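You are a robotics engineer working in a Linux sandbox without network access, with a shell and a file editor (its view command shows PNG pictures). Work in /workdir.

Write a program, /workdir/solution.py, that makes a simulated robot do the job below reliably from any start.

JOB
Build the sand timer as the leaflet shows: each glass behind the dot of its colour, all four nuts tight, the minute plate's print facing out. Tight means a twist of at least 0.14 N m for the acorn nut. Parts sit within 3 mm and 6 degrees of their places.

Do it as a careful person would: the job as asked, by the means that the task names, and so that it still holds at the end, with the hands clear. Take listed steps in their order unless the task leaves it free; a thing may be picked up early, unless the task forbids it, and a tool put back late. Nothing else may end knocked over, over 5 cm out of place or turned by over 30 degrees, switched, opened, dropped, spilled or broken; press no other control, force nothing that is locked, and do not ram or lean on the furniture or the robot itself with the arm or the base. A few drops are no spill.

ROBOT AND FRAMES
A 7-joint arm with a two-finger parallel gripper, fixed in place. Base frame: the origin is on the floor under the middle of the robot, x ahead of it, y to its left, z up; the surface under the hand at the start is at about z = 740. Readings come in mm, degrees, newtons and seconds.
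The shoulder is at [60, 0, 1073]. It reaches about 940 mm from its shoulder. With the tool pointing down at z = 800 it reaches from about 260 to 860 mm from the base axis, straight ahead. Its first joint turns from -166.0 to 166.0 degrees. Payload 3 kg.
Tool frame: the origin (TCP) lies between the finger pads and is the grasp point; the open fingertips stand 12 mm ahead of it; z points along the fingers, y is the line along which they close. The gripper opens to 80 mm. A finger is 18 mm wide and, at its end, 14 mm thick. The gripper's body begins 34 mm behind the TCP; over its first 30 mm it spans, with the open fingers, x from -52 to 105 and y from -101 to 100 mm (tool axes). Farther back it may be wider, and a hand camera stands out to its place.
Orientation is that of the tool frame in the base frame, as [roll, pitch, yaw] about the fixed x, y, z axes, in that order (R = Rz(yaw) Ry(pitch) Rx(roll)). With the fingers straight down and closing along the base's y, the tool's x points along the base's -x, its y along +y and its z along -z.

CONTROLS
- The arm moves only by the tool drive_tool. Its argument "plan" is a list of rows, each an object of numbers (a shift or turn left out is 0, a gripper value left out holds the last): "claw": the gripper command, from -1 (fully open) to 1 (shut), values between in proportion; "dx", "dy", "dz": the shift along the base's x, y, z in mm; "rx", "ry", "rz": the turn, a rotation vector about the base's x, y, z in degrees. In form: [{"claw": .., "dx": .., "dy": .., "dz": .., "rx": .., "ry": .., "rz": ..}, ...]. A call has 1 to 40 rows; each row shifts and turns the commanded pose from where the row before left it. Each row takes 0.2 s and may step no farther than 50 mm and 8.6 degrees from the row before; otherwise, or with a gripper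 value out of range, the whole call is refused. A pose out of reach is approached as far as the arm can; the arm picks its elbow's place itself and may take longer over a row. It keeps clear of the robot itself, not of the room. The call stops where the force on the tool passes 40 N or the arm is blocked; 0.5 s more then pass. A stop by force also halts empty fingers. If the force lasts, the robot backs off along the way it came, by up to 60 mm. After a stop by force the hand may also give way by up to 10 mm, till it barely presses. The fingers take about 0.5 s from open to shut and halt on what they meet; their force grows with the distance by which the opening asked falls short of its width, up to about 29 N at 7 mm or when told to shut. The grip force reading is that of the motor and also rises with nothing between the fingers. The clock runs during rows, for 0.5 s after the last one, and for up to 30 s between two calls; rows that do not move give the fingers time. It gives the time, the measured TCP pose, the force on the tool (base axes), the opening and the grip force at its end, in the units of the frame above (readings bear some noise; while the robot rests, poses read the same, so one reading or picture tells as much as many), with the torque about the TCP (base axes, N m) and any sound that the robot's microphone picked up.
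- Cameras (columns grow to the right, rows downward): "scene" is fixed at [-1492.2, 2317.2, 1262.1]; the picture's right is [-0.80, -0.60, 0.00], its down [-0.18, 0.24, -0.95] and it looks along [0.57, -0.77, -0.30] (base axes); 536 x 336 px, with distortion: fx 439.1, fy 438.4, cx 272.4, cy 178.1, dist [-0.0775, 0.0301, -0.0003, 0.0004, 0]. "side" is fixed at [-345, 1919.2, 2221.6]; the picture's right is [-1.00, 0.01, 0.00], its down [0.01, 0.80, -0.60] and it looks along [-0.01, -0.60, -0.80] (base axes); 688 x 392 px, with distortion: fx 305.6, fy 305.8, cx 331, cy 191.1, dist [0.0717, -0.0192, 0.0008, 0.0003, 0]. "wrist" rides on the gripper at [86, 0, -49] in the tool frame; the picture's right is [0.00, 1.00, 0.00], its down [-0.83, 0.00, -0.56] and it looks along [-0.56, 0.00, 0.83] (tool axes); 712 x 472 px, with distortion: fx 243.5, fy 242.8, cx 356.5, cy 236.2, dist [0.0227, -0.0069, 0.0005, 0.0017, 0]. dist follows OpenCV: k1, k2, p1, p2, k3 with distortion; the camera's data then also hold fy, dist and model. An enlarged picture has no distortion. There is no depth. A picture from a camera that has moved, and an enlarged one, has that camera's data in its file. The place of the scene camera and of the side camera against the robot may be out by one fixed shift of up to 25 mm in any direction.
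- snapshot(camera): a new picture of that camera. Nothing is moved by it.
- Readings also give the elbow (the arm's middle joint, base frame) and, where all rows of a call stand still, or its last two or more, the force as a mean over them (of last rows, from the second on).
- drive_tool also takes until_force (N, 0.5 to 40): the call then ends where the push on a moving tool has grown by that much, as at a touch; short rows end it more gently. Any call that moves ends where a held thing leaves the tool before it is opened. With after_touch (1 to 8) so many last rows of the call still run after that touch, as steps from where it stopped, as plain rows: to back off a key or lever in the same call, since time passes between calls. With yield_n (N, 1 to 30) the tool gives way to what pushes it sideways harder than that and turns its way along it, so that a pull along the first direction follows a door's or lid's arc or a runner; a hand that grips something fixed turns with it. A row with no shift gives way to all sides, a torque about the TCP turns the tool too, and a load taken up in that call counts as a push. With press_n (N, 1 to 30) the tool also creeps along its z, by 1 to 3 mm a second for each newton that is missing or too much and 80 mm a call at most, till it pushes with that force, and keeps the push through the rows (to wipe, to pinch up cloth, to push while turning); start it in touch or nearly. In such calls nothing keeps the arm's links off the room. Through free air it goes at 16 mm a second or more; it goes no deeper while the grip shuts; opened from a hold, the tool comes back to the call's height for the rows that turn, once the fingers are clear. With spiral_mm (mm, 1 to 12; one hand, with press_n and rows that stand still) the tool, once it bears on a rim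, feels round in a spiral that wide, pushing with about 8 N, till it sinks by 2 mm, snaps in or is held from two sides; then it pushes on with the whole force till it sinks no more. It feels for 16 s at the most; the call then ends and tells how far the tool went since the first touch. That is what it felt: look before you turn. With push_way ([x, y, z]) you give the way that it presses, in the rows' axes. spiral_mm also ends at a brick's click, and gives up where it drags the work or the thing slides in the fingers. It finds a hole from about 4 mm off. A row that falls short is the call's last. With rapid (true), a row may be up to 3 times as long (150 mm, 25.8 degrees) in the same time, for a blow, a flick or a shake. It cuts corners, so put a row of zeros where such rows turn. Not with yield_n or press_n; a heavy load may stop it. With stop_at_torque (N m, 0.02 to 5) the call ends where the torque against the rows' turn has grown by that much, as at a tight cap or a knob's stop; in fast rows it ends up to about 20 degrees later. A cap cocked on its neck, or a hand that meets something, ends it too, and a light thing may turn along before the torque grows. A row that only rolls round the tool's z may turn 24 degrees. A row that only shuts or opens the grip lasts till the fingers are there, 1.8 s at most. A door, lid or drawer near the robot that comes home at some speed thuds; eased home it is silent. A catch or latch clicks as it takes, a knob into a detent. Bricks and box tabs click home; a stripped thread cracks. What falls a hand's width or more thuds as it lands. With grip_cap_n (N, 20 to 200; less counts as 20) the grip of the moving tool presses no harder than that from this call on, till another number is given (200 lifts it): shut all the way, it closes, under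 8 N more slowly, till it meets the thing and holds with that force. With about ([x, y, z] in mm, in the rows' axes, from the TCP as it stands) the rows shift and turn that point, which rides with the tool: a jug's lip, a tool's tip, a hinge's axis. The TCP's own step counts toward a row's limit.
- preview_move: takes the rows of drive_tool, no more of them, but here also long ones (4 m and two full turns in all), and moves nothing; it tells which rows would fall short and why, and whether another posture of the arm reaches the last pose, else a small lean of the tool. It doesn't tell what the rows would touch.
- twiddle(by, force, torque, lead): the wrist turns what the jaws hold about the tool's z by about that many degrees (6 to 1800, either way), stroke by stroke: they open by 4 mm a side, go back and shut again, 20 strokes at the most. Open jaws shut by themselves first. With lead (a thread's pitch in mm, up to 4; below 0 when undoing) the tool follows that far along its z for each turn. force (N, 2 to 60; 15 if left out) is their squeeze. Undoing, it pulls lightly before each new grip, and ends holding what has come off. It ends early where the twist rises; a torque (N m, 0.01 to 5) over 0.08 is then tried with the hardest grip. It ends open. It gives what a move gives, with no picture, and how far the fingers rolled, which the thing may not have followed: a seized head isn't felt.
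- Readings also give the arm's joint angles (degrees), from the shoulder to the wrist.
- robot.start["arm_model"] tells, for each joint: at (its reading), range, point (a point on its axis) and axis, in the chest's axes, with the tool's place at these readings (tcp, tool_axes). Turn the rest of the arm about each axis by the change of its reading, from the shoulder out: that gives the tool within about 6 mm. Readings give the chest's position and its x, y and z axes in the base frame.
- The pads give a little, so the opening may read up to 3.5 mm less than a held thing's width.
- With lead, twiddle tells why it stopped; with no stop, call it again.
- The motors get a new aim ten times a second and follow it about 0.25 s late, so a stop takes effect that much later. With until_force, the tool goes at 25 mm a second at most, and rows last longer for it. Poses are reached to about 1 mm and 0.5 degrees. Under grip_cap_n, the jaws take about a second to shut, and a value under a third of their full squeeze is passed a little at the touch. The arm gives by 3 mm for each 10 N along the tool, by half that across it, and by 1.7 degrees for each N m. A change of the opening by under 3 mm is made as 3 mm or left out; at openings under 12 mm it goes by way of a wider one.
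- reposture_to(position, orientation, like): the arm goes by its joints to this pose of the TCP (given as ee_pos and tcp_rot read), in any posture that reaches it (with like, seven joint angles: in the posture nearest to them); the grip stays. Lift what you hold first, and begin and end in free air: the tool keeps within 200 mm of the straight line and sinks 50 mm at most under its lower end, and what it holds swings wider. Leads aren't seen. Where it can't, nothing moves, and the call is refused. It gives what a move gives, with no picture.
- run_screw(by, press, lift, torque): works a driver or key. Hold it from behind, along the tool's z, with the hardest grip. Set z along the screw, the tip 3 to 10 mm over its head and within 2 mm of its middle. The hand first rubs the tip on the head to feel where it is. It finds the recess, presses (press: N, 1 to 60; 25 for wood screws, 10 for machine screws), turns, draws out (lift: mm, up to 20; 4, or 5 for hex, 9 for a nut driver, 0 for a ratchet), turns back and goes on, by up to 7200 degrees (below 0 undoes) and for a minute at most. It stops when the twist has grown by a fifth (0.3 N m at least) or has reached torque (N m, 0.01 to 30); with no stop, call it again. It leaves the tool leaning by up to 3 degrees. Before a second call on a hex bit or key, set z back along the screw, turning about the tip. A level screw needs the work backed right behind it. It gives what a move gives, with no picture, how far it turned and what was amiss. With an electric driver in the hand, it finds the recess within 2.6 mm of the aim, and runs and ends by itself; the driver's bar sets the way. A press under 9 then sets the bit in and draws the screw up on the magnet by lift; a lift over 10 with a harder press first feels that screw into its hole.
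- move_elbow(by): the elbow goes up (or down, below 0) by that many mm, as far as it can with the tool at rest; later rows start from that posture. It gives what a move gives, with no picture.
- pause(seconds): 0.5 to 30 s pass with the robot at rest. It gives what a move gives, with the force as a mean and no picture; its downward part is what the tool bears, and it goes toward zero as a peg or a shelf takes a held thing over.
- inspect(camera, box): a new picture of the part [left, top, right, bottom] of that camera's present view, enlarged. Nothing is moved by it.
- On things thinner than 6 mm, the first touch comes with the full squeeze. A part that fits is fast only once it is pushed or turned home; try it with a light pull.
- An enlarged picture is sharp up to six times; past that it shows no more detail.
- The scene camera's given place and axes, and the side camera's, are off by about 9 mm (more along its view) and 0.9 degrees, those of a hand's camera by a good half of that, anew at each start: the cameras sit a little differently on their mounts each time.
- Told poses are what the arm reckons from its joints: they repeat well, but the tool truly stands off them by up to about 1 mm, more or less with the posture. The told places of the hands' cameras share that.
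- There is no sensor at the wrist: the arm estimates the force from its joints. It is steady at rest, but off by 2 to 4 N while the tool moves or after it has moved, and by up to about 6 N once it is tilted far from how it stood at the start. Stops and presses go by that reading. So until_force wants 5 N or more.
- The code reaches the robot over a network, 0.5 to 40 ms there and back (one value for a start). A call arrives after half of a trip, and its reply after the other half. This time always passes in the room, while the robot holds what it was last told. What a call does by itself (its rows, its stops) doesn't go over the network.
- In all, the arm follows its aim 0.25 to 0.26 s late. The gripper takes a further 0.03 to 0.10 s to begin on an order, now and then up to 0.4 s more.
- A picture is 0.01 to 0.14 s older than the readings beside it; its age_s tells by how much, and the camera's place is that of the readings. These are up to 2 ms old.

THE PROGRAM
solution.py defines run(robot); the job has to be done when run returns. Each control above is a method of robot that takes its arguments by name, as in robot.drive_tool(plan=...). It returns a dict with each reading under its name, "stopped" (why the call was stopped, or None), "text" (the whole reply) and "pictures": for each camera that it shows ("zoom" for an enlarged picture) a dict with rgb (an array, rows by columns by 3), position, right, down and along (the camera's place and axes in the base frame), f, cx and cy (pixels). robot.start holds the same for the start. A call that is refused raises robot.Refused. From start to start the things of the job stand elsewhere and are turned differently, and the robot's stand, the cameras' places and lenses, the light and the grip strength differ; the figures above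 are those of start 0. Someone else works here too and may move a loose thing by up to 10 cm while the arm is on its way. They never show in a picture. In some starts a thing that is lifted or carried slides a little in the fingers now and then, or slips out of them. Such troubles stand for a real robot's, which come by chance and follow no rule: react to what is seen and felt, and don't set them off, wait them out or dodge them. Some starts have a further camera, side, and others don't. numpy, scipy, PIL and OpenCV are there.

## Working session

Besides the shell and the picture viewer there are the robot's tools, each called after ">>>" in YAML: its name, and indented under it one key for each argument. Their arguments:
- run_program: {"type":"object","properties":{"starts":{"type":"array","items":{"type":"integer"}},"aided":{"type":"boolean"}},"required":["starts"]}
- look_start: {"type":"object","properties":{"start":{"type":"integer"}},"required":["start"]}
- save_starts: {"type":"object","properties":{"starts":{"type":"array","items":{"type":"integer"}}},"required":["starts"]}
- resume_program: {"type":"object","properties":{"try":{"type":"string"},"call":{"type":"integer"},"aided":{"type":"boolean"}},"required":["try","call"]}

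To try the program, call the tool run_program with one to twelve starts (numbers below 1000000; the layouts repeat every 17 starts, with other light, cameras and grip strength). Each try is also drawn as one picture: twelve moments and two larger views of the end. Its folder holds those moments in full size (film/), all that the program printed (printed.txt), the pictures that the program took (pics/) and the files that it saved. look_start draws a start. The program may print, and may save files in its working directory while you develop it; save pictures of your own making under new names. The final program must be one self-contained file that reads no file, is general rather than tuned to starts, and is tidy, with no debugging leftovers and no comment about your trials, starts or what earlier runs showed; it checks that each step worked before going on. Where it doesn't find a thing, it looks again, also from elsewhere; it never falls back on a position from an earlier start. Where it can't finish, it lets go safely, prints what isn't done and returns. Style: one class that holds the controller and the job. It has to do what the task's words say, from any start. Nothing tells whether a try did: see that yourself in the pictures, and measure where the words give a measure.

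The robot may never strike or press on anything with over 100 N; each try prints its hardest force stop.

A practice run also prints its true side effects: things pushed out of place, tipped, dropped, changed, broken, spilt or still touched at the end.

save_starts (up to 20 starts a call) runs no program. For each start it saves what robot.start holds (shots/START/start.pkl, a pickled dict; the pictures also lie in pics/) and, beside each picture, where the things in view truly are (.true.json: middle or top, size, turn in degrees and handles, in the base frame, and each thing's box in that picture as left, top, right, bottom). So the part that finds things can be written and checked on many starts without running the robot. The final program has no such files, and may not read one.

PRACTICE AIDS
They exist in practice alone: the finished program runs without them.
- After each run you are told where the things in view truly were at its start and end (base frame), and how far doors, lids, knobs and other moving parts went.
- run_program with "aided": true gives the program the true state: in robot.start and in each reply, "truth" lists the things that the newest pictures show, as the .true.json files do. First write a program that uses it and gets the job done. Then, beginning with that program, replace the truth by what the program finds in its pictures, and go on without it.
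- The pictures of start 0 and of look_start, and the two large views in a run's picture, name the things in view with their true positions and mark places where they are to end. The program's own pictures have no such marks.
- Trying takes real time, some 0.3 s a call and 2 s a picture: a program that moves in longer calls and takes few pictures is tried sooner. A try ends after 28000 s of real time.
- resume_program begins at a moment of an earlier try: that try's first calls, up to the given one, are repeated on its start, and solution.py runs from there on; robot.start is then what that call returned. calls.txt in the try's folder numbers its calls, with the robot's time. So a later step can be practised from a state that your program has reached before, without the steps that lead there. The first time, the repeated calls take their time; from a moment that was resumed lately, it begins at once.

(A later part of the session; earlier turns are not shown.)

>>> run_program:
  starts: [137,140,145,157,162,163,164,171,173,174,178,179]
  aided: true

```text
start 137: the program ran to its end; ended at 475 s after 355 calls; force stops 1, the hardest at 40 N; side effects: none; picture: runs/034_start137/film.png
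truly, at the start (base frame, mm): timer base middle [646.0, 38.0, 808.0], turned -99.0 degrees; cork seat middle [446.0, 65.0, 750.0], turned -165.0 degrees; blue sand glass middle [686.0, 285.0, 793.0], turned 75.0 degrees; steel cap middle [534.0, 192.0, 753.0], turned -13.0 degrees; cork seat middle [458.0, 446.0, 750.0], turned 51.0 degrees; yellow sand glass middle [668.0, 217.0, 793.0], turned 75.0 degrees; steel cap middle [698.0, 462.0, 753.0], turned -86.0 degrees; cork seat middle [500.0, 258.0, 750.0], turned -62.0 degrees; red sand glass middle [705.0, 353.0, 793.0], turned 75.0 degrees; steel cap middle [826.0, 343.0, 753.0], turned -173.0 degrees; spindle middle [747.0, -236.0, 796.0], turned 87.0 degrees; spindle middle [744.0, -296.0, 796.0], turned 87.0 degrees; spindle middle [740.0, -356.0, 796.0], turned 87.0 degrees; spindle middle [737.0, -416.0, 796.0], turned 87.0 degrees; timer top middle [650.0, -353.0, 764.0], turned 90.0 degrees; minute plate middle [763.0, 72.0, 761.0], turned -86.0 degrees
truly, at the end (base frame, mm): timer base middle [646.0, 38.0, 808.0], turned -99.0 degrees; cork seat middle [446.0, 65.0, 750.0], turned -165.0 degrees; blue sand glass middle [686.0, 285.0, 793.0], turned 75.0 degrees; steel cap middle [534.0, 192.0, 753.0], turned -13.0 degrees; cork seat middle [458.0, 446.0, 750.0], turned 51.0 degrees; yellow sand glass middle [668.0, 217.0, 793.0], turned 75.0 degrees; steel cap middle [698.0, 462.0, 753.0], turned -86.0 degrees; cork seat middle [500.0, 258.0, 750.0], turned -62.0 degrees; red sand glass middle [705.0, 353.0, 793.0], turned 75.0 degrees; steel cap middle [826.0, 343.0, 753.0], turned -173.0 degrees; spindle middle [698.0, 111.0, 810.0], turned 108.0 degrees; spindle middle [618.0, -39.0,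 810.0], turned 110.0 degrees; spindle middle [675.0, -47.0, 810.0], turned 110.0 degrees; spindle middle [642.0, 120.0, 810.0], turned 116.0 degrees; timer top middle [658.0, 36.0, 864.0], turned 82.0 degrees; minute plate middle [602.0, 45.0, 770.0], turned -99.0 degrees
Trouble: the plate has slipped out of the fingers
Trouble: the fingers missed the plate
The sand timer is built.
done 19/19 sim 475 real 971 cpu 99

start 140: the program ran to its end; ended at 465 s after 317 calls; force stops 0; side effects: none; picture: runs/034_start140/film.png
truly, at the start (base frame, mm): timer base middle [596.0, 95.0, 808.0], turned -90.0 degrees; cork seat middle [580.0, 275.0, 750.0], turned -3.0 degrees; blue sand glass middle [725.0, 270.0, 793.0], turned 99.0 degrees; steel cap middle [689.0, 461.0, 753.0], turned -18.0 degrees; cork seat middle [598.0, 514.0, 750.0], turned -179.0 degrees; yellow sand glass middle [735.0, 201.0, 793.0], turned 99.0 degrees; steel cap middle [611.0, 330.0, 753.0], turned -23.0 degrees; cork seat middle [471.0, 112.0, 750.0], turned -6.0 degrees; red sand glass middle [830.0, 436.0, 787.0], turned -12.0 degrees; steel cap middle [402.0, 216.0, 753.0], turned 45.0 degrees; spindle middle [758.0, -162.0, 796.0], turned 80.0 degrees; spindle middle [748.0, -221.0, 796.0], turned 80.0 degrees; spindle middle [738.0, -280.0, 796.0], turned 80.0 degrees; spindle middle [728.0, -339.0, 796.0], turned 80.0 degrees; timer top middle [639.0, -255.0, 764.0], turned 96.0 degrees; minute plate middle [742.0, 38.0, 761.0], turned -67.0 degrees
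truly, at the end (base frame, mm): timer base middle [585.0, 117.0, 808.0], turned -90.0 degrees; cork seat middle [580.0, 275.0, 750.0], turned -3.0 degrees; blue sand glass middle [725.0, 270.0, 793.0], turned 99.0 degrees; steel cap middle [689.0, 461.0, 753.0], turned -18.0 degrees; cork seat middle [598.0, 514.0, 750.0], turned -179.0 degrees; yellow sand glass middle [735.0, 201.0, 793.0], turned 99.0 degrees; steel cap middle [611.0, 330.0, 753.0], turned -23.0 degrees; cork seat middle [471.0, 112.0, 750.0], turned -6.0 degrees; red sand glass middle [830.0, 436.0, 787.0], turned -12.0 degrees; steel cap middle [402.0, 216.0, 753.0], turned 45.0 degrees; spindle middle [569.0, 197.0, 810.0], turned 110.0 degrees; spindle middle [625.0, 38.0, 810.0], turned 101.0 degrees; spindle middle [569.0, 38.0, 810.0], turned 111.0 degrees; spindle middle [625.0, 197.0, 810.0], turned 121.0 degrees; timer top middle [596.0, 118.0, 864.0], turned 90.0 degrees; minute plate middle [540.0, 118.0, 770.0], turned -90.0 degrees
Trouble: the plate has slipped out of the fingers
The sand timer is built.
done 19/19 sim 465 real 985 cpu 132

start 145: the program ran to its end; ended at 545 s after 373 calls; force stops 0; side effects: none; picture: runs/034_start145/film.png
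truly, at the start (base frame, mm): timer base middle [656.0, -17.0, 808.0], turned -95.0 degrees; cork seat middle [603.0, 155.0, 750.0], turned -39.0 degrees; blue sand glass middle [731.0, 256.0, 793.0], turned 125.0 degrees; steel cap middle [440.0, 118.0, 753.0], turned 158.0 degrees; cork seat middle [518.0, 230.0, 750.0], turned -119.0 degrees; yellow sand glass middle [771.0, 198.0, 793.0], turned 125.0 degrees; steel cap middle [504.0, 129.0, 753.0], turned 45.0 degrees; cork seat middle [523.0, -18.0, 750.0], turned -31.0 degrees; red sand glass middle [691.0, 314.0, 793.0], turned 125.0 degrees; steel cap middle [479.0, 282.0, 753.0], turned -9.0 degrees; spindle middle [751.0, -224.0, 796.0], turned 95.0 degrees; spindle middle [756.0, -283.0, 796.0], turned 95.0 degrees; spindle middle [761.0, -343.0, 796.0], turned 95.0 degrees; spindle middle [766.0, -403.0, 796.0], turned 95.0 degrees; timer top middle [681.0, -320.0, 764.0], turned -85.0 degrees; minute plate middle [764.0, -69.0, 761.0], turned -96.0 degrees
truly, at the end (base frame, mm): timer base middle [603.0, -50.0, 808.0], turned -95.0 degrees; cork seat middle [603.0, 155.0, 750.0], turned -39.0 degrees; blue sand glass middle [731.0, 256.0, 793.0], turned 125.0 degrees; steel cap middle [440.0, 118.0, 753.0], turned 158.0 degrees; cork seat middle [518.0, 230.0, 750.0], turned -119.0 degrees; yellow sand glass middle [771.0, 198.0, 793.0], turned 125.0 degrees; steel cap middle [504.0, 129.0, 753.0], turned 45.0 degrees; cork seat middle [523.0, -18.0, 750.0], turned -31.0 degrees; red sand glass middle [691.0, 314.0, 793.0], turned 125.0 degrees; steel cap middle [479.0, 282.0, 753.0], turned -9.0 degrees; spindle middle [636.0, -133.0, 810.0], turned 108.0 degrees; spindle middle [581.0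, -129.0, 810.0], turned 109.0 degrees; spindle middle [593.0, 30.0, 810.0], turned 129.0 degrees; spindle middle [649.0, 26.0, 810.0], turned 146.0 degrees; timer top middle [614.0, -52.0, 864.0], turned -95.0 degrees; minute plate middle [558.0, -46.0, 770.0], turned -94.0 degrees
Trouble: the plate has slipped out of the fingers
The sand timer is built.
done 19/19 sim 545 real 1267 cpu 214

start 157: the program ran to its end; ended at 567 s after 448 calls; force stops 0; side effects: none; picture: runs/034_start157/film.png
truly, at the start (base frame, mm): timer base middle [596.0, 95.0, 808.0], turned -90.0 degrees; cork seat middle [580.0, 275.0, 750.0], turned -3.0 degrees; blue sand glass middle [725.0, 271.0, 793.0], turned 99.0 degrees; steel cap middle [689.0, 461.0, 753.0], turned -18.0 degrees; cork seat middle [598.0, 514.0, 750.0], turned -179.0 degrees; yellow sand glass middle [735.0, 201.0, 793.0], turned 99.0 degrees; steel cap middle [610.0, 330.0, 753.0], turned -23.0 degrees; cork seat middle [471.0, 112.0, 750.0], turned -6.0 degrees; red sand glass middle [830.0, 437.0, 787.0], turned -12.0 degrees; steel cap middle [402.0, 216.0, 753.0], turned 45.0 degrees; spindle middle [758.0, -162.0, 796.0], turned 80.0 degrees; spindle middle [748.0, -221.0, 796.0], turned 80.0 degrees; spindle middle [738.0, -280.0, 796.0], turned 80.0 degrees; spindle middle [728.0, -339.0, 796.0], turned 80.0 degrees; timer top middle [639.0, -255.0, 764.0], turned 96.0 degrees; minute plate middle [742.0, 38.0, 761.0], turned -67.0 degrees
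truly, at the end (base frame, mm): timer base middle [619.0, 134.0, 808.0], turned -90.0 degrees; cork seat middle [580.0, 275.0, 750.0], turned -3.0 degrees; blue sand glass middle [725.0, 271.0, 793.0], turned 99.0 degrees; cork seat middle [598.0, 514.0, 750.0], turned -179.0 degrees; yellow sand glass middle [735.0, 201.0, 793.0], turned 99.0 degrees; steel cap middle [610.0, 330.0, 753.0], turned -23.0 degrees; cork seat middle [471.0, 112.0, 750.0], turned -6.0 degrees; red sand glass middle [830.0, 437.0, 787.0], turned -12.0 degrees; steel cap middle [402.0, 216.0, 753.0], turned 45.0 degrees; spindle middle [658.0, 214.0, 810.0], turned 111.0 degrees; spindle middle [659.0, 54.0, 810.0], turned 51.0 degrees; spindle middle [604.0, 54.0, 810.0], turned 123.0 degrees; spindle middle [603.0, 213.0, 810.0], turned 121.0 degrees; timer top middle [631.0, 134.0, 864.0], turned 90.0 degrees; minute plate middle [574.0, 113.0, 775.0], turned -90.0 degrees; acorn nut middle [565.0, -81.0, 754.0], turned 62.0 degrees
Trouble: the spindle has slipped out of the fingers
Trouble: the spindle has slipped out of the fingers
Trouble: the plate has slipped out of the fingers
Trouble: the plate is not where it was
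done 18/19 sim 567 real 1061 cpu 151

start 162: the program ran to its end; ended at 407 s after 334 calls; force stops 0; side effects: none; picture: runs/034_start162/film.png
truly, at the start (base frame, mm): timer base middle [656.0, -17.0, 808.0], turned -95.0 degrees; cork seat middle [603.0, 155.0, 750.0], turned -39.0 degrees; blue sand glass middle [731.0, 256.0, 793.0], turned 125.0 degrees; steel cap middle [440.0, 118.0, 753.0], turned 158.0 degrees; cork seat middle [518.0, 230.0, 750.0], turned -119.0 degrees; yellow sand glass middle [771.0, 198.0, 793.0], turned 125.0 degrees; steel cap middle [504.0, 129.0, 753.0], turned 45.0 degrees; cork seat middle [523.0, -18.0, 750.0], turned -31.0 degrees; red sand glass middle [691.0, 314.0, 793.0], turned 125.0 degrees; steel cap middle [479.0, 282.0, 753.0], turned -9.0 degrees; spindle middle [751.0, -224.0, 796.0], turned 95.0 degrees; spindle middle [756.0, -283.0, 796.0], turned 95.0 degrees; spindle middle [761.0, -343.0, 796.0], turned 95.0 degrees; spindle middle [766.0, -403.0, 796.0], turned 95.0 degrees; timer top middle [681.0, -320.0, 764.0], turned -85.0 degrees; minute plate middle [764.0, -69.0, 761.0], turned -96.0 degrees
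truly, at the end (base frame, mm): timer base middle [656.0, -17.0, 808.0], turned -95.0 degrees; cork seat middle [603.0, 155.0, 750.0], turned -39.0 degrees; blue sand glass middle [731.0, 256.0, 793.0], turned 125.0 degrees; steel cap middle [440.0, 118.0, 753.0], turned 158.0 degrees; yellow sand glass middle [771.0, 198.0, 793.0], turned 125.0 degrees; steel cap middle [504.0, 129.0, 753.0], turned 45.0 degrees; cork seat middle [523.0, -18.0, 750.0], turned -31.0 degrees; red sand glass middle [691.0, 314.0, 793.0], turned 125.0 degrees; spindle middle [690.0, -100.0, 810.0], turned 107.0 degrees; spindle middle [633.0, -95.0, 810.0], turned 109.0 degrees; spindle middle [703.0, 59.0, 810.0], turned 129.0 degrees; spindle middle [646.0, 64.0, 810.0], turned 157.0 degrees; timer top middle [668.0, -17.0, 864.0], turned -95.0 degrees; minute plate middle [607.0, -54.0, 776.0], turned -95.0 degrees; acorn nut middle [512.0, -128.0, 754.0], turned 111.0 degrees; acorn nut middle [519.0, -237.0, 750.0], turned -125.0 degrees
Trouble: the plate has slipped out of the fingers
Trouble: the plate is not where it was
Trouble: the plate is not where it was
Trouble: the plate is not where it was
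done 18/19 sim 407 real 891 cpu 94

start 163: the program ran to its end; ended at 377 s after 287 calls; force stops 0; side effects: none; picture: runs/034_start163/film.png
truly, at the start (base frame, mm): timer base middle [648.0, -29.0, 808.0], turned -86.0 degrees; cork seat middle [742.0, 196.0, 750.0], turned -117.0 degrees; blue sand glass middle [670.0, 300.0, 793.0], turned 91.0 degrees; steel cap middle [679.0, 135.0, 753.0], turned -62.0 degrees; cork seat middle [452.0, 240.0, 750.0], turned -81.0 degrees; yellow sand glass middle [671.0, 230.0, 793.0], turned 91.0 degrees; steel cap middle [579.0, 274.0, 753.0], turned 143.0 degrees; cork seat middle [545.0, 403.0, 750.0], turned -3.0 degrees; red sand glass middle [810.0, 334.0, 787.0], turned -115.0 degrees; steel cap middle [511.0, -50.0, 753.0], turned 22.0 degrees; spindle middle [774.0, -232.0, 796.0], turned 81.0 degrees; spindle middle [764.0, -291.0, 796.0], turned 81.0 degrees; spindle middle [755.0, -350.0, 796.0], turned 81.0 degrees; spindle middle [745.0, -409.0, 796.0], turned 81.0 degrees; timer top middle [465.0, -372.0, 746.0], turned -77.0 degrees; minute plate middle [757.0, 43.0, 761.0], turned -85.0 degrees
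truly, at the end (base frame, mm): timer base middle [648.0, -29.0, 808.0], turned -86.0 degrees; cork seat middle [742.0, 196.0, 750.0], turned -117.0 degrees; blue sand glass middle [670.0, 300.0, 793.0], turned 91.0 degrees; steel cap middle [679.0, 135.0, 753.0], turned -62.0 degrees; cork seat middle [452.0, 240.0, 750.0], turned -81.0 degrees; yellow sand glass middle [671.0, 230.0, 793.0], turned 91.0 degrees; steel cap middle [579.0, 274.0, 753.0], turned 143.0 degrees; cork seat middle [545.0, 403.0, 750.0], turned -3.0 degrees; red sand glass middle [810.0, 334.0, 787.0], turned -115.0 degrees; steel cap middle [511.0, -50.0, 753.0], turned 22.0 degrees; spindle middle [693.0, -106.0, 810.0], turned 85.0 degrees; spindle middle [637.0, -110.0, 810.0], turned 95.0 degrees; spindle middle [626.0, 50.0, 810.0], turned 116.0 degrees; spindle middle [682.0, 53.0, 810.0], turned 115.0 degrees; timer top middle [660.0, -29.0, 864.0], turned 94.0 degrees; minute plate middle [603.0, -33.0, 770.0], turned -86.0 degrees
Trouble: the plate has slipped out of the fingers
The sand timer is built.
done 19/19 sim 377 real 719 cpu 66

start 164: the program ran to its end; ended at 478 s after 334 calls; force stops 0; side effects: none; picture: runs/034_start164/film.png
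truly, at the start (base frame, mm): timer base middle [429.0, 37.0, 808.0], turned -11.0 degrees; cork seat middle [589.0, 368.0, 750.0], turned 78.0 degrees; blue sand glass middle [700.0, 301.0, 793.0], turned 86.0 degrees; steel cap middle [458.0, 146.0, 753.0], turned 5.0 degrees; cork seat middle [715.0, 74.0, 750.0], turned 75.0 degrees; yellow sand glass middle [694.0, 231.0, 793.0], turned 86.0 degrees; steel cap middle [396.0, 148.0, 753.0], turned 68.0 degrees; cork seat middle [595.0, 120.0, 750.0], turned 92.0 degrees; red sand glass middle [705.0, 371.0, 793.0], turned 86.0 degrees; spindle middle [780.0, -150.0, 796.0], turned 86.0 degrees; spindle middle [776.0, -210.0, 796.0], turned 86.0 degrees; spindle middle [772.0, -270.0, 796.0], turned 86.0 degrees; spindle middle [768.0, -330.0, 796.0], turned 86.0 degrees; timer top middle [697.0, -235.0, 764.0], turned -94.0 degrees; minute plate middle [785.0, 101.0, 761.0], turned -89.0 degrees; acorn nut middle [597.0, -3.0, 750.0], turned 49.0 degrees
truly, at the end (base frame, mm): timer base middle [429.0, 37.0, 808.0], turned -11.0 degrees; cork seat middle [589.0, 368.0, 750.0], turned 78.0 degrees; blue sand glass middle [700.0, 301.0, 793.0], turned 86.0 degrees; steel cap middle [458.0, 146.0, 753.0], turned 5.0 degrees; cork seat middle [715.0, 74.0, 750.0], turned 75.0 degrees; yellow sand glass middle [694.0, 231.0, 793.0], turned 86.0 degrees; steel cap middle [396.0, 148.0, 753.0], turned 68.0 degrees; cork seat middle [595.0, 120.0, 750.0], turned 92.0 degrees; red sand glass middle [705.0, 371.0, 793.0], turned 86.0 degrees; steel cap middle [878.0, 344.0, 753.0], turned 23.0 degrees; spindle middle [504.0, 6.0, 810.0], turned 106.0 degrees; spindle middle [515.0, 62.0, 810.0], turned 106.0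 degrees; spindle middle [358.0, 91.0, 810.0], turned -171.0 degrees; spindle middle [348.0, 36.0, 810.0], turned 5.0 degrees; timer top middle [431.0, 49.0, 864.0], turned 169.0 degrees; minute plate middle [421.0, -7.0, 770.0], turned -11.0 degrees
Trouble: the plate has slipped out of the fingers
The sand timer is built.
done 19/19 sim 478 real 909 cpu 98

start 171: the program ran to its end; ended at 585 s after 421 calls; force stops 0; side effects: none; picture: runs/034_start171/film.png
truly, at the start (base frame, mm): timer base middle [646.0, 38.0, 808.0], turned -99.0 degrees; cork seat middle [446.0, 65.0, 750.0], turned -165.0 degrees; blue sand glass middle [687.0, 285.0, 793.0], turned 75.0 degrees; steel cap middle [534.0, 192.0, 753.0], turned -13.0 degrees; cork seat middle [458.0, 445.0, 750.0], turned 51.0 degrees; yellow sand glass middle [668.0, 217.0, 793.0], turned 75.0 degrees; steel cap middle [698.0, 462.0, 753.0], turned -86.0 degrees; cork seat middle [501.0, 258.0, 750.0], turned -62.0 degrees; red sand glass middle [705.0, 352.0, 793.0], turned 75.0 degrees; steel cap middle [826.0, 343.0, 753.0], turned -173.0 degrees; spindle middle [747.0, -237.0, 796.0], turned 87.0 degrees; spindle middle [744.0, -297.0, 796.0], turned 87.0 degrees; spindle middle [740.0, -356.0, 796.0], turned 87.0 degrees; spindle middle [737.0, -416.0, 796.0], turned 87.0 degrees; timer top middle [650.0, -353.0, 764.0], turned 90.0 degrees; minute plate middle [763.0, 71.0, 761.0], turned -86.0 degrees
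truly, at the end (base frame, mm): timer base middle [596.0, 14.0, 808.0], turned -98.0 degrees; cork seat middle [446.0, 65.0, 750.0], turned -165.0 degrees; blue sand glass middle [687.0, 285.0, 793.0], turned 75.0 degrees; steel cap middle [534.0, 192.0, 753.0], turned -13.0 degrees; cork seat middle [458.0, 445.0, 750.0], turned 51.0 degrees; yellow sand glass middle [668.0, 217.0, 793.0], turned 75.0 degrees; steel cap middle [698.0, 462.0, 753.0], turned -86.0 degrees; cork seat middle [501.0, 258.0, 750.0], turned -62.0 degrees; red sand glass middle [705.0, 352.0, 793.0], turned 75.0 degrees; steel cap middle [826.0, 343.0, 753.0], turned -173.0 degrees; spindle middle [646.0, 88.0, 810.0], turned 109.0 degrees; spindle middle [568.0, -62.0, 810.0], turned 113.0 degrees; spindle middle [624.0, -71.0, 810.0], turned 112.0 degrees; spindle middle [592.0, 96.0, 810.0], turned 117.0 degrees; timer top middle [608.0, 12.0, 864.0], turned 82.0 degrees; minute plate middle [551.0, 21.0, 770.0], turned -98.0 degrees
Trouble: the plate has slipped out of the fingers
Trouble: the base is not where it was
The sand timer is built.
done 19/19 sim 584 real 1261 cpu 194

start 173: the program ran to its end; ended at 559 s after 414 calls; force stops 0; side effects: none; picture: runs/034_start173/film.png
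truly, at the start (base frame, mm): timer base middle [519.0, 35.0, 808.0], turned -15.0 degrees; cork seat middle [634.0, 388.0, 750.0], turned 111.0 degrees; blue sand glass middle [752.0, 327.0, 793.0], turned 88.0 degrees; steel cap middle [567.0, 282.0, 753.0], turned 61.0 degrees; cork seat middle [442.0, 184.0, 750.0], turned 61.0 degrees; yellow sand glass middle [750.0, 257.0, 793.0], turned 88.0 degrees; steel cap middle [507.0, 405.0, 753.0], turned 117.0 degrees; cork seat middle [512.0, 264.0, 750.0], turned 122.0 degrees; red sand glass middle [754.0, 397.0, 793.0], turned 88.0 degrees; steel cap middle [628.0, 195.0, 753.0], turned -142.0 degrees; spindle middle [791.0, -101.0, 796.0], turned 90.0 degrees; spindle middle [791.0, -161.0, 796.0], turned 90.0 degrees; spindle middle [790.0, -221.0, 796.0], turned 90.0 degrees; spindle middle [790.0, -281.0, 796.0], turned 90.0 degrees; timer top middle [713.0, -190.0, 764.0], turned -90.0 degrees; minute plate middle [759.0, 82.0, 761.0], turned -102.0 degrees
truly, at the end (base frame, mm): timer base middle [518.0, 35.0, 808.0], turned -15.0 degrees; cork seat middle [634.0, 388.0, 750.0], turned 111.0 degrees; blue sand glass middle [752.0, 327.0, 793.0], turned 88.0 degrees; steel cap middle [567.0, 282.0, 753.0], turned 61.0 degrees; cork seat middle [442.0, 184.0, 750.0], turned 61.0 degrees; yellow sand glass middle [750.0, 257.0, 793.0], turned 88.0 degrees; steel cap middle [507.0, 405.0, 753.0], turned 117.0 degrees; cork seat middle [512.0, 264.0, 750.0], turned 122.0 degrees; red sand glass middle [754.0, 397.0, 793.0], turned 88.0 degrees; steel cap middle [628.0, 195.0, 753.0], turned -142.0 degrees; spindle middle [452.0, 95.0, 810.0], turned 104.0 degrees; spindle middle [437.0, 41.0, 810.0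], turned 116.0 degrees; spindle middle [592.0, -1.0, 810.0], turned 104.0 degrees; spindle middle [606.0, 53.0, 810.0], turned 125.0 degrees; timer top middle [521.0, 47.0, 864.0], turned 165.0 degrees; minute plate middle [506.0, -8.0, 770.0], turned -15.0 degrees
Trouble: the plate has slipped out of the fingers
The sand timer is built.
done 19/19 sim 559 real 1100 cpu 129

start 174: the program ran to its end; ended at 447 s after 353 calls; force stops 0; side effects: none; picture: runs/034_start174/film.png
truly, at the start (base frame, mm): timer base middle [596.0, 95.0, 808.0], turned -90.0 degrees; cork seat middle [580.0, 275.0, 750.0], turned -3.0 degrees; blue sand glass middle [725.0, 270.0, 793.0], turned 99.0 degrees; steel cap middle [689.0, 461.0, 753.0], turned -18.0 degrees; cork seat middle [598.0, 514.0, 750.0], turned -179.0 degrees; yellow sand glass middle [735.0, 201.0, 793.0], turned 99.0 degrees; steel cap middle [611.0, 330.0, 753.0], turned -23.0 degrees; cork seat middle [471.0, 112.0, 750.0], turned -6.0 degrees; red sand glass middle [830.0, 436.0, 787.0], turned -12.0 degrees; steel cap middle [402.0, 216.0, 753.0], turned 45.0 degrees; spindle middle [758.0, -162.0, 796.0], turned 80.0 degrees; spindle middle [748.0, -221.0, 796.0], turned 80.0 degrees; spindle middle [738.0, -280.0, 796.0], turned 80.0 degrees; spindle middle [728.0, -339.0, 796.0], turned 80.0 degrees; timer top middle [639.0, -255.0, 764.0], turned 96.0 degrees; minute plate middle [742.0, 38.0, 761.0], turned -67.0 degrees
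truly, at the end (base frame, mm): timer base middle [596.0, 95.0, 808.0], turned -90.0 degrees; cork seat middle [580.0, 275.0, 750.0], turned -3.0 degrees; blue sand glass middle [725.0, 270.0, 793.0], turned 99.0 degrees; steel cap middle [689.0, 461.0, 753.0], turned -18.0 degrees; cork seat middle [598.0, 514.0, 750.0], turned -179.0 degrees; yellow sand glass middle [735.0, 201.0, 793.0], turned 99.0 degrees; steel cap middle [611.0, 330.0, 753.0], turned -23.0 degrees; cork seat middle [471.0, 112.0, 750.0], turned -6.0 degrees; red sand glass middle [830.0, 436.0, 787.0], turned -12.0 degrees; steel cap middle [402.0, 216.0, 753.0], turned 45.0 degrees; spindle middle [637.0, 16.0, 810.0], turned 100.0 degrees; spindle middle [581.0, 15.0, 810.0], turned 84.0 degrees; spindle middle [580.0, 176.0, 810.0], turned 121.0 degrees; spindle middle [636.0, 175.0, 810.0], turned 121.0 degrees; timer top middle [609.0, 96.0, 864.0], turned 90.0 degrees; minute plate middle [551.0, 96.0, 770.0], turned -90.0 degrees
Trouble: no spindle was found
Trouble: the plate has slipped out of the fingers
The sand timer is built.
done 19/19 sim 447 real 864 cpu 97

start 178: the program ran to its end; ended at 582 s after 377 calls; force stops 0; side effects: none; picture: runs/034_start178/film.png
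truly, at the start (base frame, mm): timer base middle [605.0, 2.0, 808.0], turned -81.0 degrees; cork seat middle [613.0, 169.0, 750.0], turned 146.0 degrees; blue sand glass middle [783.0, 325.0, 793.0], turned 89.0 degrees; steel cap middle [496.0, 342.0, 753.0], turned -21.0 degrees; cork seat middle [759.0, 51.0, 750.0], turned -26.0 degrees; yellow sand glass middle [783.0, 255.0, 793.0], turned 89.0 degrees; steel cap middle [399.0, 317.0, 753.0], turned 25.0 degrees; cork seat middle [452.0, -68.0, 750.0], turned 112.0 degrees; red sand glass middle [600.0, 486.0, 787.0], turned -178.0 degrees; steel cap middle [710.0, 162.0, 753.0], turned -126.0 degrees; spindle middle [719.0, -221.0, 796.0], turned 108.0 degrees; spindle middle [737.0, -278.0, 796.0], turned 108.0 degrees; spindle middle [756.0, -335.0, 796.0], turned 108.0 degrees; spindle middle [775.0, -392.0, 796.0], turned 108.0 degrees; timer top middle [702.0, -418.0, 760.0], turned -72.0 degrees; minute plate middle [747.0, -60.0, 761.0], turned -86.0 degrees
truly, at the end (base frame, mm): timer base middle [553.0, 27.0, 808.0], turned -81.0 degrees; cork seat middle [613.0, 169.0, 750.0], turned 146.0 degrees; blue sand glass middle [783.0, 325.0, 793.0], turned 89.0 degrees; steel cap middle [496.0, 342.0, 753.0], turned -21.0 degrees; cork seat middle [759.0, 51.0, 750.0], turned -26.0 degrees; yellow sand glass middle [783.0, 255.0, 793.0], turned 89.0 degrees; steel cap middle [399.0, 317.0, 753.0], turned 25.0 degrees; cork seat middle [452.0, -68.0, 750.0], turned 112.0 degrees; red sand glass middle [600.0, 486.0, 787.0], turned -178.0 degrees; steel cap middle [710.0, 162.0, 753.0], turned -126.0 degrees; spindle middle [550.0, -54.0, 810.0], turned 110.0 degrees; spindle middle [606.0,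 -45.0, 810.0], turned 128.0 degrees; spindle middle [525.0, 104.0, 810.0], turned 137.0 degrees; spindle middle [580.0, 113.0, 810.0], turned 146.0 degrees; timer top middle [565.0, 29.0, 864.0], turned -81.0 degrees; minute plate middle [509.0, 20.0, 770.0], turned -81.0 degrees
Trouble: the plate has slipped out of the fingers
The sand timer is built.
done 19/19 sim 582 real 1369 cpu 263

start 179: the program ran to its end; ended at 882 s after 577 calls; force stops 0; side effects: none; picture: runs/034_start179/film.png
truly, at the start (base frame, mm): timer base middle [656.0, -17.0, 808.0], turned -95.0 degrees; cork seat middle [603.0, 155.0, 750.0], turned -39.0 degrees; blue sand glass middle [731.0, 256.0, 793.0], turned 125.0 degrees; steel cap middle [440.0, 118.0, 753.0], turned 158.0 degrees; cork seat middle [518.0, 230.0, 750.0], turned -119.0 degrees; yellow sand glass middle [771.0, 198.0, 793.0], turned 125.0 degrees; steel cap middle [504.0, 129.0, 753.0], turned 45.0 degrees; cork seat middle [523.0, -18.0, 750.0], turned -31.0 degrees; red sand glass middle [691.0, 314.0, 793.0], turned 125.0 degrees; steel cap middle [479.0, 282.0, 753.0], turned -9.0 degrees; spindle middle [751.0, -224.0, 796.0], turned 95.0 degrees; spindle middle [756.0, -283.0, 796.0], turned 95.0 degrees; spindle middle [761.0, -343.0, 796.0], turned 95.0 degrees; spindle middle [766.0, -403.0, 796.0], turned 95.0 degrees; timer top middle [681.0, -320.0, 764.0], turned -85.0 degrees; minute plate middle [764.0, -69.0, 761.0], turned -96.0 degrees
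truly, at the end (base frame, mm): timer base middle [616.0, -69.0, 808.0], turned -95.0 degrees; cork seat middle [603.0, 155.0, 750.0], turned -39.0 degrees; blue sand glass middle [731.0, 256.0, 793.0], turned 125.0 degrees; steel cap middle [440.0, 118.0, 753.0], turned 158.0 degrees; cork seat middle [518.0, 230.0, 750.0], turned -119.0 degrees; yellow sand glass middle [771.0, 198.0, 793.0], turned 125.0 degrees; steel cap middle [504.0, 129.0, 753.0], turned 45.0 degrees; cork seat middle [523.0, -18.0, 750.0], turned -31.0 degrees; red sand glass middle [691.0, 314.0, 793.0], turned 125.0 degrees; steel cap middle [479.0, 282.0, 753.0], turned -9.0 degrees; spindle middle [648.0, -152.0, 810.0], turned 100.0 degrees; spindle middle [592.0, -147.0, 810.0], turned 109.0 degrees; spindle middle [607.0, 12.0, 810.0], turned 128.0 degrees; spindle middle [663.0, 7.0, 810.0], turned 130.0 degrees; timer top middle [628.0, -70.0, 864.0], turned -95.0 degrees; minute plate middle [571.0, -64.0, 770.0], turned -95.0 degrees
Trouble: the plate has slipped out of the fingers
Trouble: there is no way to fit a plate
Trouble: there is no way to fit a plate
The sand timer is built.
done 19/19 sim 882 real 1830 cpu 473
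```

```bash
cd /workdir; cp -r src src_v7; for n in 137 157 162 171 174 179; do echo "=== $n"; sed -n '/DROP/,$p' runs/034_start$n/log.txt | grep -v -E "^ *[0-9]+ +[0-9.]+ +(seat|glass|cap|nut) |pre-err|  path|carried|STOCK|cpu|base score (0.[89]|1)" | cut -c1-190 | sed '/INSTALL/q' | head -42; done | cut -c1-5,13- | head -230
```

```text
=== 1
 204 DROP at [634.5  92.4 915.7] base [658.2  37.6 740. ]
 206 TROUBLE the plate has slipped out of the fingers
 208   grip 0 -> 0.0 19.9
 244       plate ivory [670.6  86.1 872.1] 0.98 LYING
 244   true plate {'centre': [670.0, 85.0, 872.0], 'yaw': -92.0, 'tilt': 90}
 244   plate axes [[-0.02, -1.0, -0.0], [-0.0, 0.0, 1.0], [-1.0, 0.02, -0.0]]
 244 TAKE plate ivory [670.6  86.1 872.1] LYING tilt [-0. -0.] merit -16
 247   sight plate match 0.95 d [ 0.1 -0.5  0.   0.   0.  -0.1] TRUE-est [-0.7 -0.6 -0.1] yaw -92.0 tilt 90
 249   sight plate match 0.92 d [-0.4  0.5  0.  -0.   0.  -0. ] TRUE-est [-0.3 -1.  -0.1] yaw -92.0 tilt 90
 251   feel False short by [-0.2  0.4  0.2] [-0.  -0.1  0.1] F [-0.2, -1.5, 1.2]
 252   feel False short by [-0.5  0.5 -1.9] [-0.  -0.   0.2] F [-1.2, -1.1, 3.8]
 253    drive_tool pos [670.8, 85.5, 882.7] F [0.3, -0.8, 1.4] gap 43.9 stopped in row 1: the force on the tool passed its limit at 40 N (the  []
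 253   grip 0 -> 43.9 0.0
 254   grip 48 -> 47.9 0.1
 255 TROUBLE the fingers missed the plate
 257   grip 0 -> 0.0 18.8
 293   base score 0.77 d [-0.2 -0.   0.2  0. ] TRUE-est [-0.4 -1.5 -0.4] yaw -99.0 tilt 0
 293       plate ivory [671.2  86.1 871.7] 0.94 LYING
 293   true plate {'centre': [671.0, 85.0, 872.0], 'yaw': -92.0, 'tilt': 90}
 293   plate axes [[-0.02, -1.0, -0.0], [-0.0, 0.0, 1.0], [-1.0, 0.02, -0.0]]
 293 TAKE plate ivory [671.2  86.1 871.7] LYING tilt [-0. -0.] merit -18
 296   sight plate match 0.94 d [ 0.2 -0.1  0.   0.   0.   0. ] TRUE-est [-0.5 -0.9  0.3] yaw -92.0 tilt 90
 298   sight plate match 0.92 d [-0.3  0.1  0.   0.  -0.  -0. ] TRUE-est [-0.2 -1.1  0.3] yaw -92.0 tilt 90
 300   feel False short by [ 0.4  0.3 -0.5] [-0.  -0.  -0.1] F [0.8, -0.4, 0.5]
 301   feel False short by [-0.1  0.2 -2.5] [-0.1  0.  -0.1] F [0.1, -1.2, 4.2]
 302   grip 0 -> 31.0 26.8
 303 SET DOWN plate
 304   held plate match 0.77 -> 1.00 d [ 0.6 -0.3 -0.8 -0.  -0.3 -0. ] free 1.00 [ 0. -0. -0.] TRUE-est [-0.1 -0.5 -0.5] yaw -91.0 tilt 90
 307   feel False short by [-0.5 -0.  -0.1] [-0.1 -0.1 -0.1] F [0.5, -2.0, 0.0]
 308    drive_tool pos [651.4, 68.0, 883.1] F [-1.2, -1.0, -0.7] gap 31.0 stopped in row 6: the force on the tool changed by as much as was aske []
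 308   feel True short by [-0.5 -0.2 -4.1] [-0.2  0.2 -0.1] F [-1.2, -1.0, -0.7]
 309   grip 39.0 -> 38.9 0.0
 310   at [651.   67.5 872.2] False
 311 TAKE plate ivory [651.   67.5 872.2] LYING tilt [ 0.3 89.7] merit -11
 314   sight plate match 0.86 d [ 0.2  1.2  0.  -0.   0.   0.2] TRUE-est [ 0.8 -1.7 -0.2] yaw -159.0 tilt 90
 316   feel False short by [-0.   0.5 -0.4] [-0.3 -0.  -0.1] F [-2.7, -0.6, -1.7]
 317   grip 0 -> 2.3 27.1
 318 INSTALL plate at [ 50.8 -57.   20.5] tilt [28.6  0. ] merit -11
=== 1
 304 DROP at [551.5  44.9 887.4] base [608.9  95.7 740.3]
 306 TROUBLE the plate has slipped out of the fingers
 308   grip 0 -> 0.0 23.8
 344       plate ivory [553.1  72.8 778.2] 0.87 
 344   true plate {'centre': [553.0, 73.0, 775.0], 'yaw': -89.0, 'tilt': 8}
 344   plate axes [[0.0, -1.0, 0.03], [1.0, -0.0, -0.07], [0.07, 0.03, 1.0]]
 344 DRAG [550.5  73.5 810.7] by [-120.    -0.2] tilt [55.  0.]
 348   feel False short by [ 0.3  0.2 -0. ] [ 0.1 -0.1  0.2] F [-1.4, -0.5, 1.1]
 349    drive_tool pos [550.9, 73.4, 805.1] F [-0.7, 1.2, 2.7] gap 0.0 stopped in row 8: the force on the tool changed by as much as was aske []
 349   feel True short by [-0.4  0.1 -2.4] [ 0.1 -0.1  0.1] F [-0.7, 1.2, 2.7]
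 351   dragged F [0.9, 1.4, 1.2]
 353   grip 0 -> 0.0 24.0
 389       plate ivory [549.1  72.7 776.9] 0.94 
 389   true plate {'centre': [550.0, 73.0, 775.0], 'yaw': -90.0, 'tilt': 8}
 389   plate axes [[-0.0, -1.0, 0.07], [0.99, 0.01, 0.16], [-0.16, 0.07, 0.98]]
 389 DRAG [546.5  73.4 809.2] by [-120.     0.5] tilt [55.  0.]
 393   feel False short by [-1.1 -0.2 -0. ] [-0.1  0.2  0. ] F [0.9, -0.2, 0.9]
 394    drive_tool pos [548.1, 73.9, 805.7] F [1.0, -0.1, 1.2] gap 0.0 stopped in row 8: the force on the tool changed by as much as was aske []
 394   feel True short by [-1.6 -0.5 -4.5] [-0.1  0.2  0. ] F [1.0, -0.1, 1.2]
 396   dragged F [0.4, 0.1, 0.8]
 398   grip 0 -> 0.0 24.2
 434       plate ivory [561.5  78.6 761. ] 0.73 
 434   true plate {'centre': [552.0, 73.0, 775.0], 'yaw': -90.0, 'tilt': 4}
 434   plate axes [[0.05, -1.0, 0.0], [1.0, 0.05, 0.0], [0.0, 0.0, 1.0]]
 434 SHIFT TIMER [24.  41.6]
 439   feel False short by [-0.2 -0.1  0.5] [-0.   0.1 -0.2] F [-1.1, -1.3, 1.5]
 440   grip 0 -> 49.3 32.4
 442   grip 70 -> 70.3 0.0
 445 TAKE plate ivory [561.5  78.6 761. ] upright tilt [35.  0.] merit -14
 448   sight plate match 0.23 d [0. 0. 0. 0. 0. 0.] TRUE-est [12.5 34.4 14. ] yaw -90.0 tilt 4
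 448 TROUBLE the plate is not where it was
=== 1
 209 DROP at [606.  -63.3 850.8] base [667.3 -17.4 740.1]
 211 TROUBLE the plate has slipped out of the fingers
 213   grip 0 -> 0.0 25.1
 249   base score 0.79 d [-0.7  0.  -0.4  0.1] TRUE-est [ 1.4 -0.6 -0.2] yaw -95.0 tilt 0
 249       plate ivory [603.9 -54.1 777.7] 0.95 
 249   true plate {'centre': [607.0, -54.0, 776.0], 'yaw': -95.0, 'tilt': 6}
 249   plate axes [[-0.08, -0.99, 0.09], [0.99, -0.08, 0.08], [-0.07, 0.09, 0.99]]
 249 TAKE plate ivory [603.9 -54.1 777.7] upright tilt [28.3 17.3] merit -26
 252   sight plate match 0.30 d [0. 0. 0. 0. 0. 0.] TRUE-est [ 3.1  0.1 -1.7] yaw -95.0 tilt 6
 252 TROUBLE the plate is not where it was
 254   grip 0 -> 0.0 25.5
 290       plate ivory [603.9 -54.1 777.7] 0.95 
 290   true plate {'centre': [607.0, -54.0, 776.0], 'yaw': -95.0, 'tilt': 6}
 290   plate axes [[-0.08, -0.99, 0.09], [0.99, -0.08, 0.07], [-0.06, 0.09, 0.99]]
 290 TAKE plate ivory [603.9 -54.1 777.7] upright tilt [28.3 16.8] merit -27
 293   sight plate match 0.26 d [0. 0. 0. 0. 0. 0.] TRUE-est [ 3.1  0.1 -1.7] yaw -95.0 tilt 6
 293 TROUBLE the plate is not where it was
 295   grip 0 -> 0.0 25.5
 331       plate ivory [603.6 -54.  778. ] 0.95 
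 331   true plate {'centre': [607.0, -54.0, 776.0], 'yaw': -95.0, 'tilt': 6}
 331   plate axes [[-0.08, -0.99, 0.09], [0.99, -0.08, 0.08], [-0.07, 0.09, 0.99]]
 331 TAKE plate ivory [603.6 -54.  778. ] upright tilt [28.2 17.5] merit -28
 334   sight plate match 0.35 d [0. 0. 0. 0. 0. 0.] TRUE-est [ 3.4 -0.  -2. ] yaw -95.0 tilt 6
 334 TROUBLE the plate is not where it was
=== 1
 203 DROP at [685.9  82.9 913.7] base [658.7  36.5 740.1]
 205 TROUBLE the plate has slipped out of the fingers
 207   grip 0 -> 0.0 33.5
 243       plate ivory [758.3  80.7 731.7] 0.82 LYING
 243   true plate {'centre': [725.0, 84.0, 749.0], 'yaw': -97.0, 'tilt': 59}
 243   plate axes [[-0.14, -0.99, 0.0], [-0.95, 0.13, -0.3], [0.29, -0.04, -0.95]]
 243 SHIFT TIMER [-48.   0.]
 248   feel False short by [-0.  -0.1  0.3] [ 0.   0.  -0.1] F [-0.6, 0.1, -1.4]
 249   grip 0 -> 49.2 43.8
 251   grip 70 -> 71.1 2.4
 253   base score 0.21 d [11.9 -1.4 -0.  -4.1] TRUE-est [ 6.5 -2.4 -0.5] yaw -98.0 tilt 0
 253 TROUBLE the base is not where it was
 255   grip 0 -> 0.0 33.3
 291   base score 0.28 d [12.3 -1.8 -0.3 -3.9] TRUE-est [ 6.2 -1.9 -0.2] yaw -98.0 tilt 0
 291       plate ivory [722.8  85.1 740.7] 0.99 LYING
 291   true plate {'centre': [722.0, 85.0, 741.0], 'yaw': -93.0, 'tilt': 90}
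 291   plate axes [[-0.06, -1.0, 0.0], [0.0, -0.0, -1.0], [1.0, -0.06, 0.0]]
 291 SHIFT TIMER [-41.6 -24. ]
 296   feel False short by [-0.3  0.5 -0. ] [ 0.1  0.1 -0.1] F [0.7, 1.1, -0.2]
 297   grip 0 -> 49.2 44.4
 299   grip 70 -> 70.3 0.1
 302 DRAG [723.8  84.5 757.3] by [ 2.9 49.9] tilt [-20.   0.]
 306   feel False short by [ 0.2 -0.3 -0.9] [0.1 0.  0.2] F [-0.5, 1.8, -1.3]
 307    drive_tool pos [724.0, 85.1, 757.7] F [-0.8, 1.1, 0.0] gap 0.0 stopped in row 6: the force on the tool changed by as much as was aske []
 307   feel True short by [-0.2 -0.6 -8.4] [ 0.2 -0.   0.1] F [-0.8, 1.1, 0.0]
 309   dragged F [-0.8, -2.0, 5.0]
 311   grip 0 -> 0.0 31.5
 347       plate ivory [725.7 125.5 741.8] 1.00 LYING
 347   true plate {'centre': [725.0, 125.0, 741.0], 'yaw': -94.0, 'tilt': 90}
 347   plate axes [[-0.07, -1.0, 0.0], [0.0, -0.0, -1.0], [1.0, -0.07, 0.0]]
 347 TAKE plate ivory [725.7 125.5 741.8] LYING tilt [ 0. -0.] merit -13
 350   sight plate match 1.00 d [-0.3 -0.5  0.   0.  -0.   0. ] TRUE-est [-0.4 -0.  -0.8] yaw -94.0 tilt 90
 352   sight plate match 0.99 d [-0.4  0.3  0.   0.   0.   0. ] TRUE-est [-0.1 -0.3 -0.8] yaw -94.0 tilt 90
 354   feel False short by [0.1 0.2 0.3] [ 0.1 -0.1  0.2] F [-0.1, 1.7, -0.5]
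 355   feel False short by [-0.7  0.2 -2. ] [-0.   0.   0.2] F [-0.1, 2.0, 2.3]
 356   grip 0 -> 30.8 44.0
 357 SET DOWN plate
 358   held plate match 0.89 -> 1.00 d [ 0.1 -0.   0.3  0.1 -0.3  0.5] free 1.00 [0. 0. 0.] TRUE-est [-0.2  0.4 -0.2] yaw -94.0 tilt 90
 361   feel False short by [-0.1  0.2 -0. ] [ 0.2 -0.  -0.1] F [-0.9, 0.0, 0.0]
 362    drive_tool pos [636.9, -20.0, 883.3] F [0.6, 0.7, -0.2] gap 30.8 stopped in row 6: the force on the tool changed by as much as was aske []
 362   feel True short by [-1.1  0.4 -4.1] [ 0.1 -0.  -0.1] F [0.6, 0.7, -0.2]
 363   grip 38.8 -> 38.8 0.0
=== 1
 268 DROP at [744.1  37.9 764.1] base [609.4  95.1 739.7]
 270 TROUBLE the plate has slipped out of the fingers
 272   grip 0 -> 0.0 29.1
 308       plate ivory [744.8  41.8 761. ] 0.92 
 308   true plate {'centre': [742.0, 41.0, 761.0], 'yaw': -67.0, 'tilt': 8}
 308   plate axes [[0.4, -0.92, 0.0], [0.92, 0.4, 0.0], [0.0, 0.0, 1.0]]
 308 TAKE plate ivory [744.8  41.8 761. ] upright tilt [24.3 13. ] merit -20
 311   sight plate match 0.75 d [ 0.1  0.1  0.   0.   0.  -0.1] TRUE-est [-2.9 -0.9  0. ] yaw -67.0 tilt 8
 313   sight plate match 0.78 d [-0.2  0.   0.   0.   0.  -0. ] TRUE-est [-2.7 -0.9  0. ] yaw -67.0 tilt 8
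 315   feel False short by [-0.3 -0.1 -0.4] [ 0.1 -0.  -0.1] F [-2.6, -0.5, -0.3]
 316   grip 0 -> 1.9 38.6
 317 INSTALL plate at [ 50.8 -57.   20.5] tilt [18.4  0. ] merit -11
=== 1
 203 DROP at [718.3 -67.1 911.6] base [667.5 -17.4 739.3]
 205 TROUBLE the plate has slipped out of the fingers
 207   grip 0 -> 0.0 22.1
 243   true plate {'centre': [728.0, -69.0, 741.0], 'yaw': -96.0, 'tilt': 90}
 273       plate ivory [707.9 -80.  761. ] 0.72 LYING
 273   true plate {'centre': [728.0, -69.0, 741.0], 'yaw': -96.0, 'tilt': 90}
 273   plate axes [[-0.11, -0.99, 0.0], [-0.99, 0.11, 0.0], [-0.0, 0.0, -1.0]]
 273 DRAG [ 702.3 -134.4  793.5] by [-124.8 -100.1] tilt [55.  0.]
 278   feel False short by [1.7 2.2 0.3] [-0.1  0.1  0.2] F [1.5, -0.3, 1.8]
 279   feel False short by [ 2.2  1.9 -0. ] [-0.2  0.1  0.2] F [2.3, -1.0, 2.1]
 280   dragged F [2.4, 1.9, 2.1]
 282   grip 0 -> 0.0 20.9
 318       plate ivory [728.1 -69.  736.1] 0.79 LYING
 318   true plate {'centre': [728.0, -69.0, 741.0], 'yaw': -96.0, 'tilt': 90}
 318   plate axes [[-0.11, -0.99, -0.0], [-0.29, 0.03, 0.96], [-0.95, 0.1, -0.29]]
 318 SHIFT TIMER [-26. -15.]
 323   feel False short by [0.1 0.5 0.2] [-0.1  0.2 -0.2] F [2.5, -0.9, 1.1]
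 324   grip 0 -> 49.5 29.3
 326   grip 70 -> 69.5 0.0
 329 SHIFT TIMER [-26. -15.]
 334   feel False short by [-0.   0.   0.5] [-0.2  0.   0. ] F [2.2, -0.8, 0.8]
 335   grip 0 -> 49.5 28.6
 337   grip 70 -> 70.6 0.0
 340 DRAG [732.3 -45.7 758.1] by [ 17.  159.1] tilt [40.  0.]
 344   feel False short by [-0.6  0.7 -0. ] [ 0.1 -0.1  0. ] F [1.0, 0.8, 0.2]
 345    drive_tool pos [733.7, -46.5, 759.9] F [1.6, 1.5, 1.1] gap 0.0 stopped in row 5: the force on the tool changed by as much as was aske []
 345   feel True short by [-1.4  0.8 -9.8] [-0.   0.   0.1] F [1.6, 1.5, 1.1]
 347   dragged F [0.6, 3.2, 1.8]
 349   grip 0 -> 0.0 23.3
 385       plate ivory [727.7 -69.2 740.4] 0.97 LYING
 385   true plate {'centre': [728.0, -69.0, 741.0], 'yaw': -96.0, 'tilt': 90}
 385   plate axes [[-0.11, -0.99, -0.0], [-0.0, 0.0, 1.0], [-0.99, 0.11, -0.0]]
 385 TROUBLE there is no way to fit a plate
 386   grip 0 -> 0.0 23.1
 422       plate ivory [727.7 -69.2 740.4] 0.98 LYING
 422   true plate {'centre': [728.0, -69.0, 741.0], 'yaw': -96.0, 'tilt': 90}
 422   plate axes [[-0.11, -0.99, -0.0], [-0.0, 0.0, 1.0], [-0.99, 0.11, -0.0]]
 422 TROUBLE there is no way to fit a plate
 423   grip 0 -> 0.0 22.6
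 459       plate ivory [727.6 -69.3 741.7] 0.99 LYING
 459   true plate {'centre': [728.0, -69.0, 741.0], 'yaw': -96.0, 'tilt': 90}
 459   plate axes [[-0.11, -0.99, -0.0], [-0.0, 0.0, 1.0], [-0.99, 0.11, -0.0]]
```

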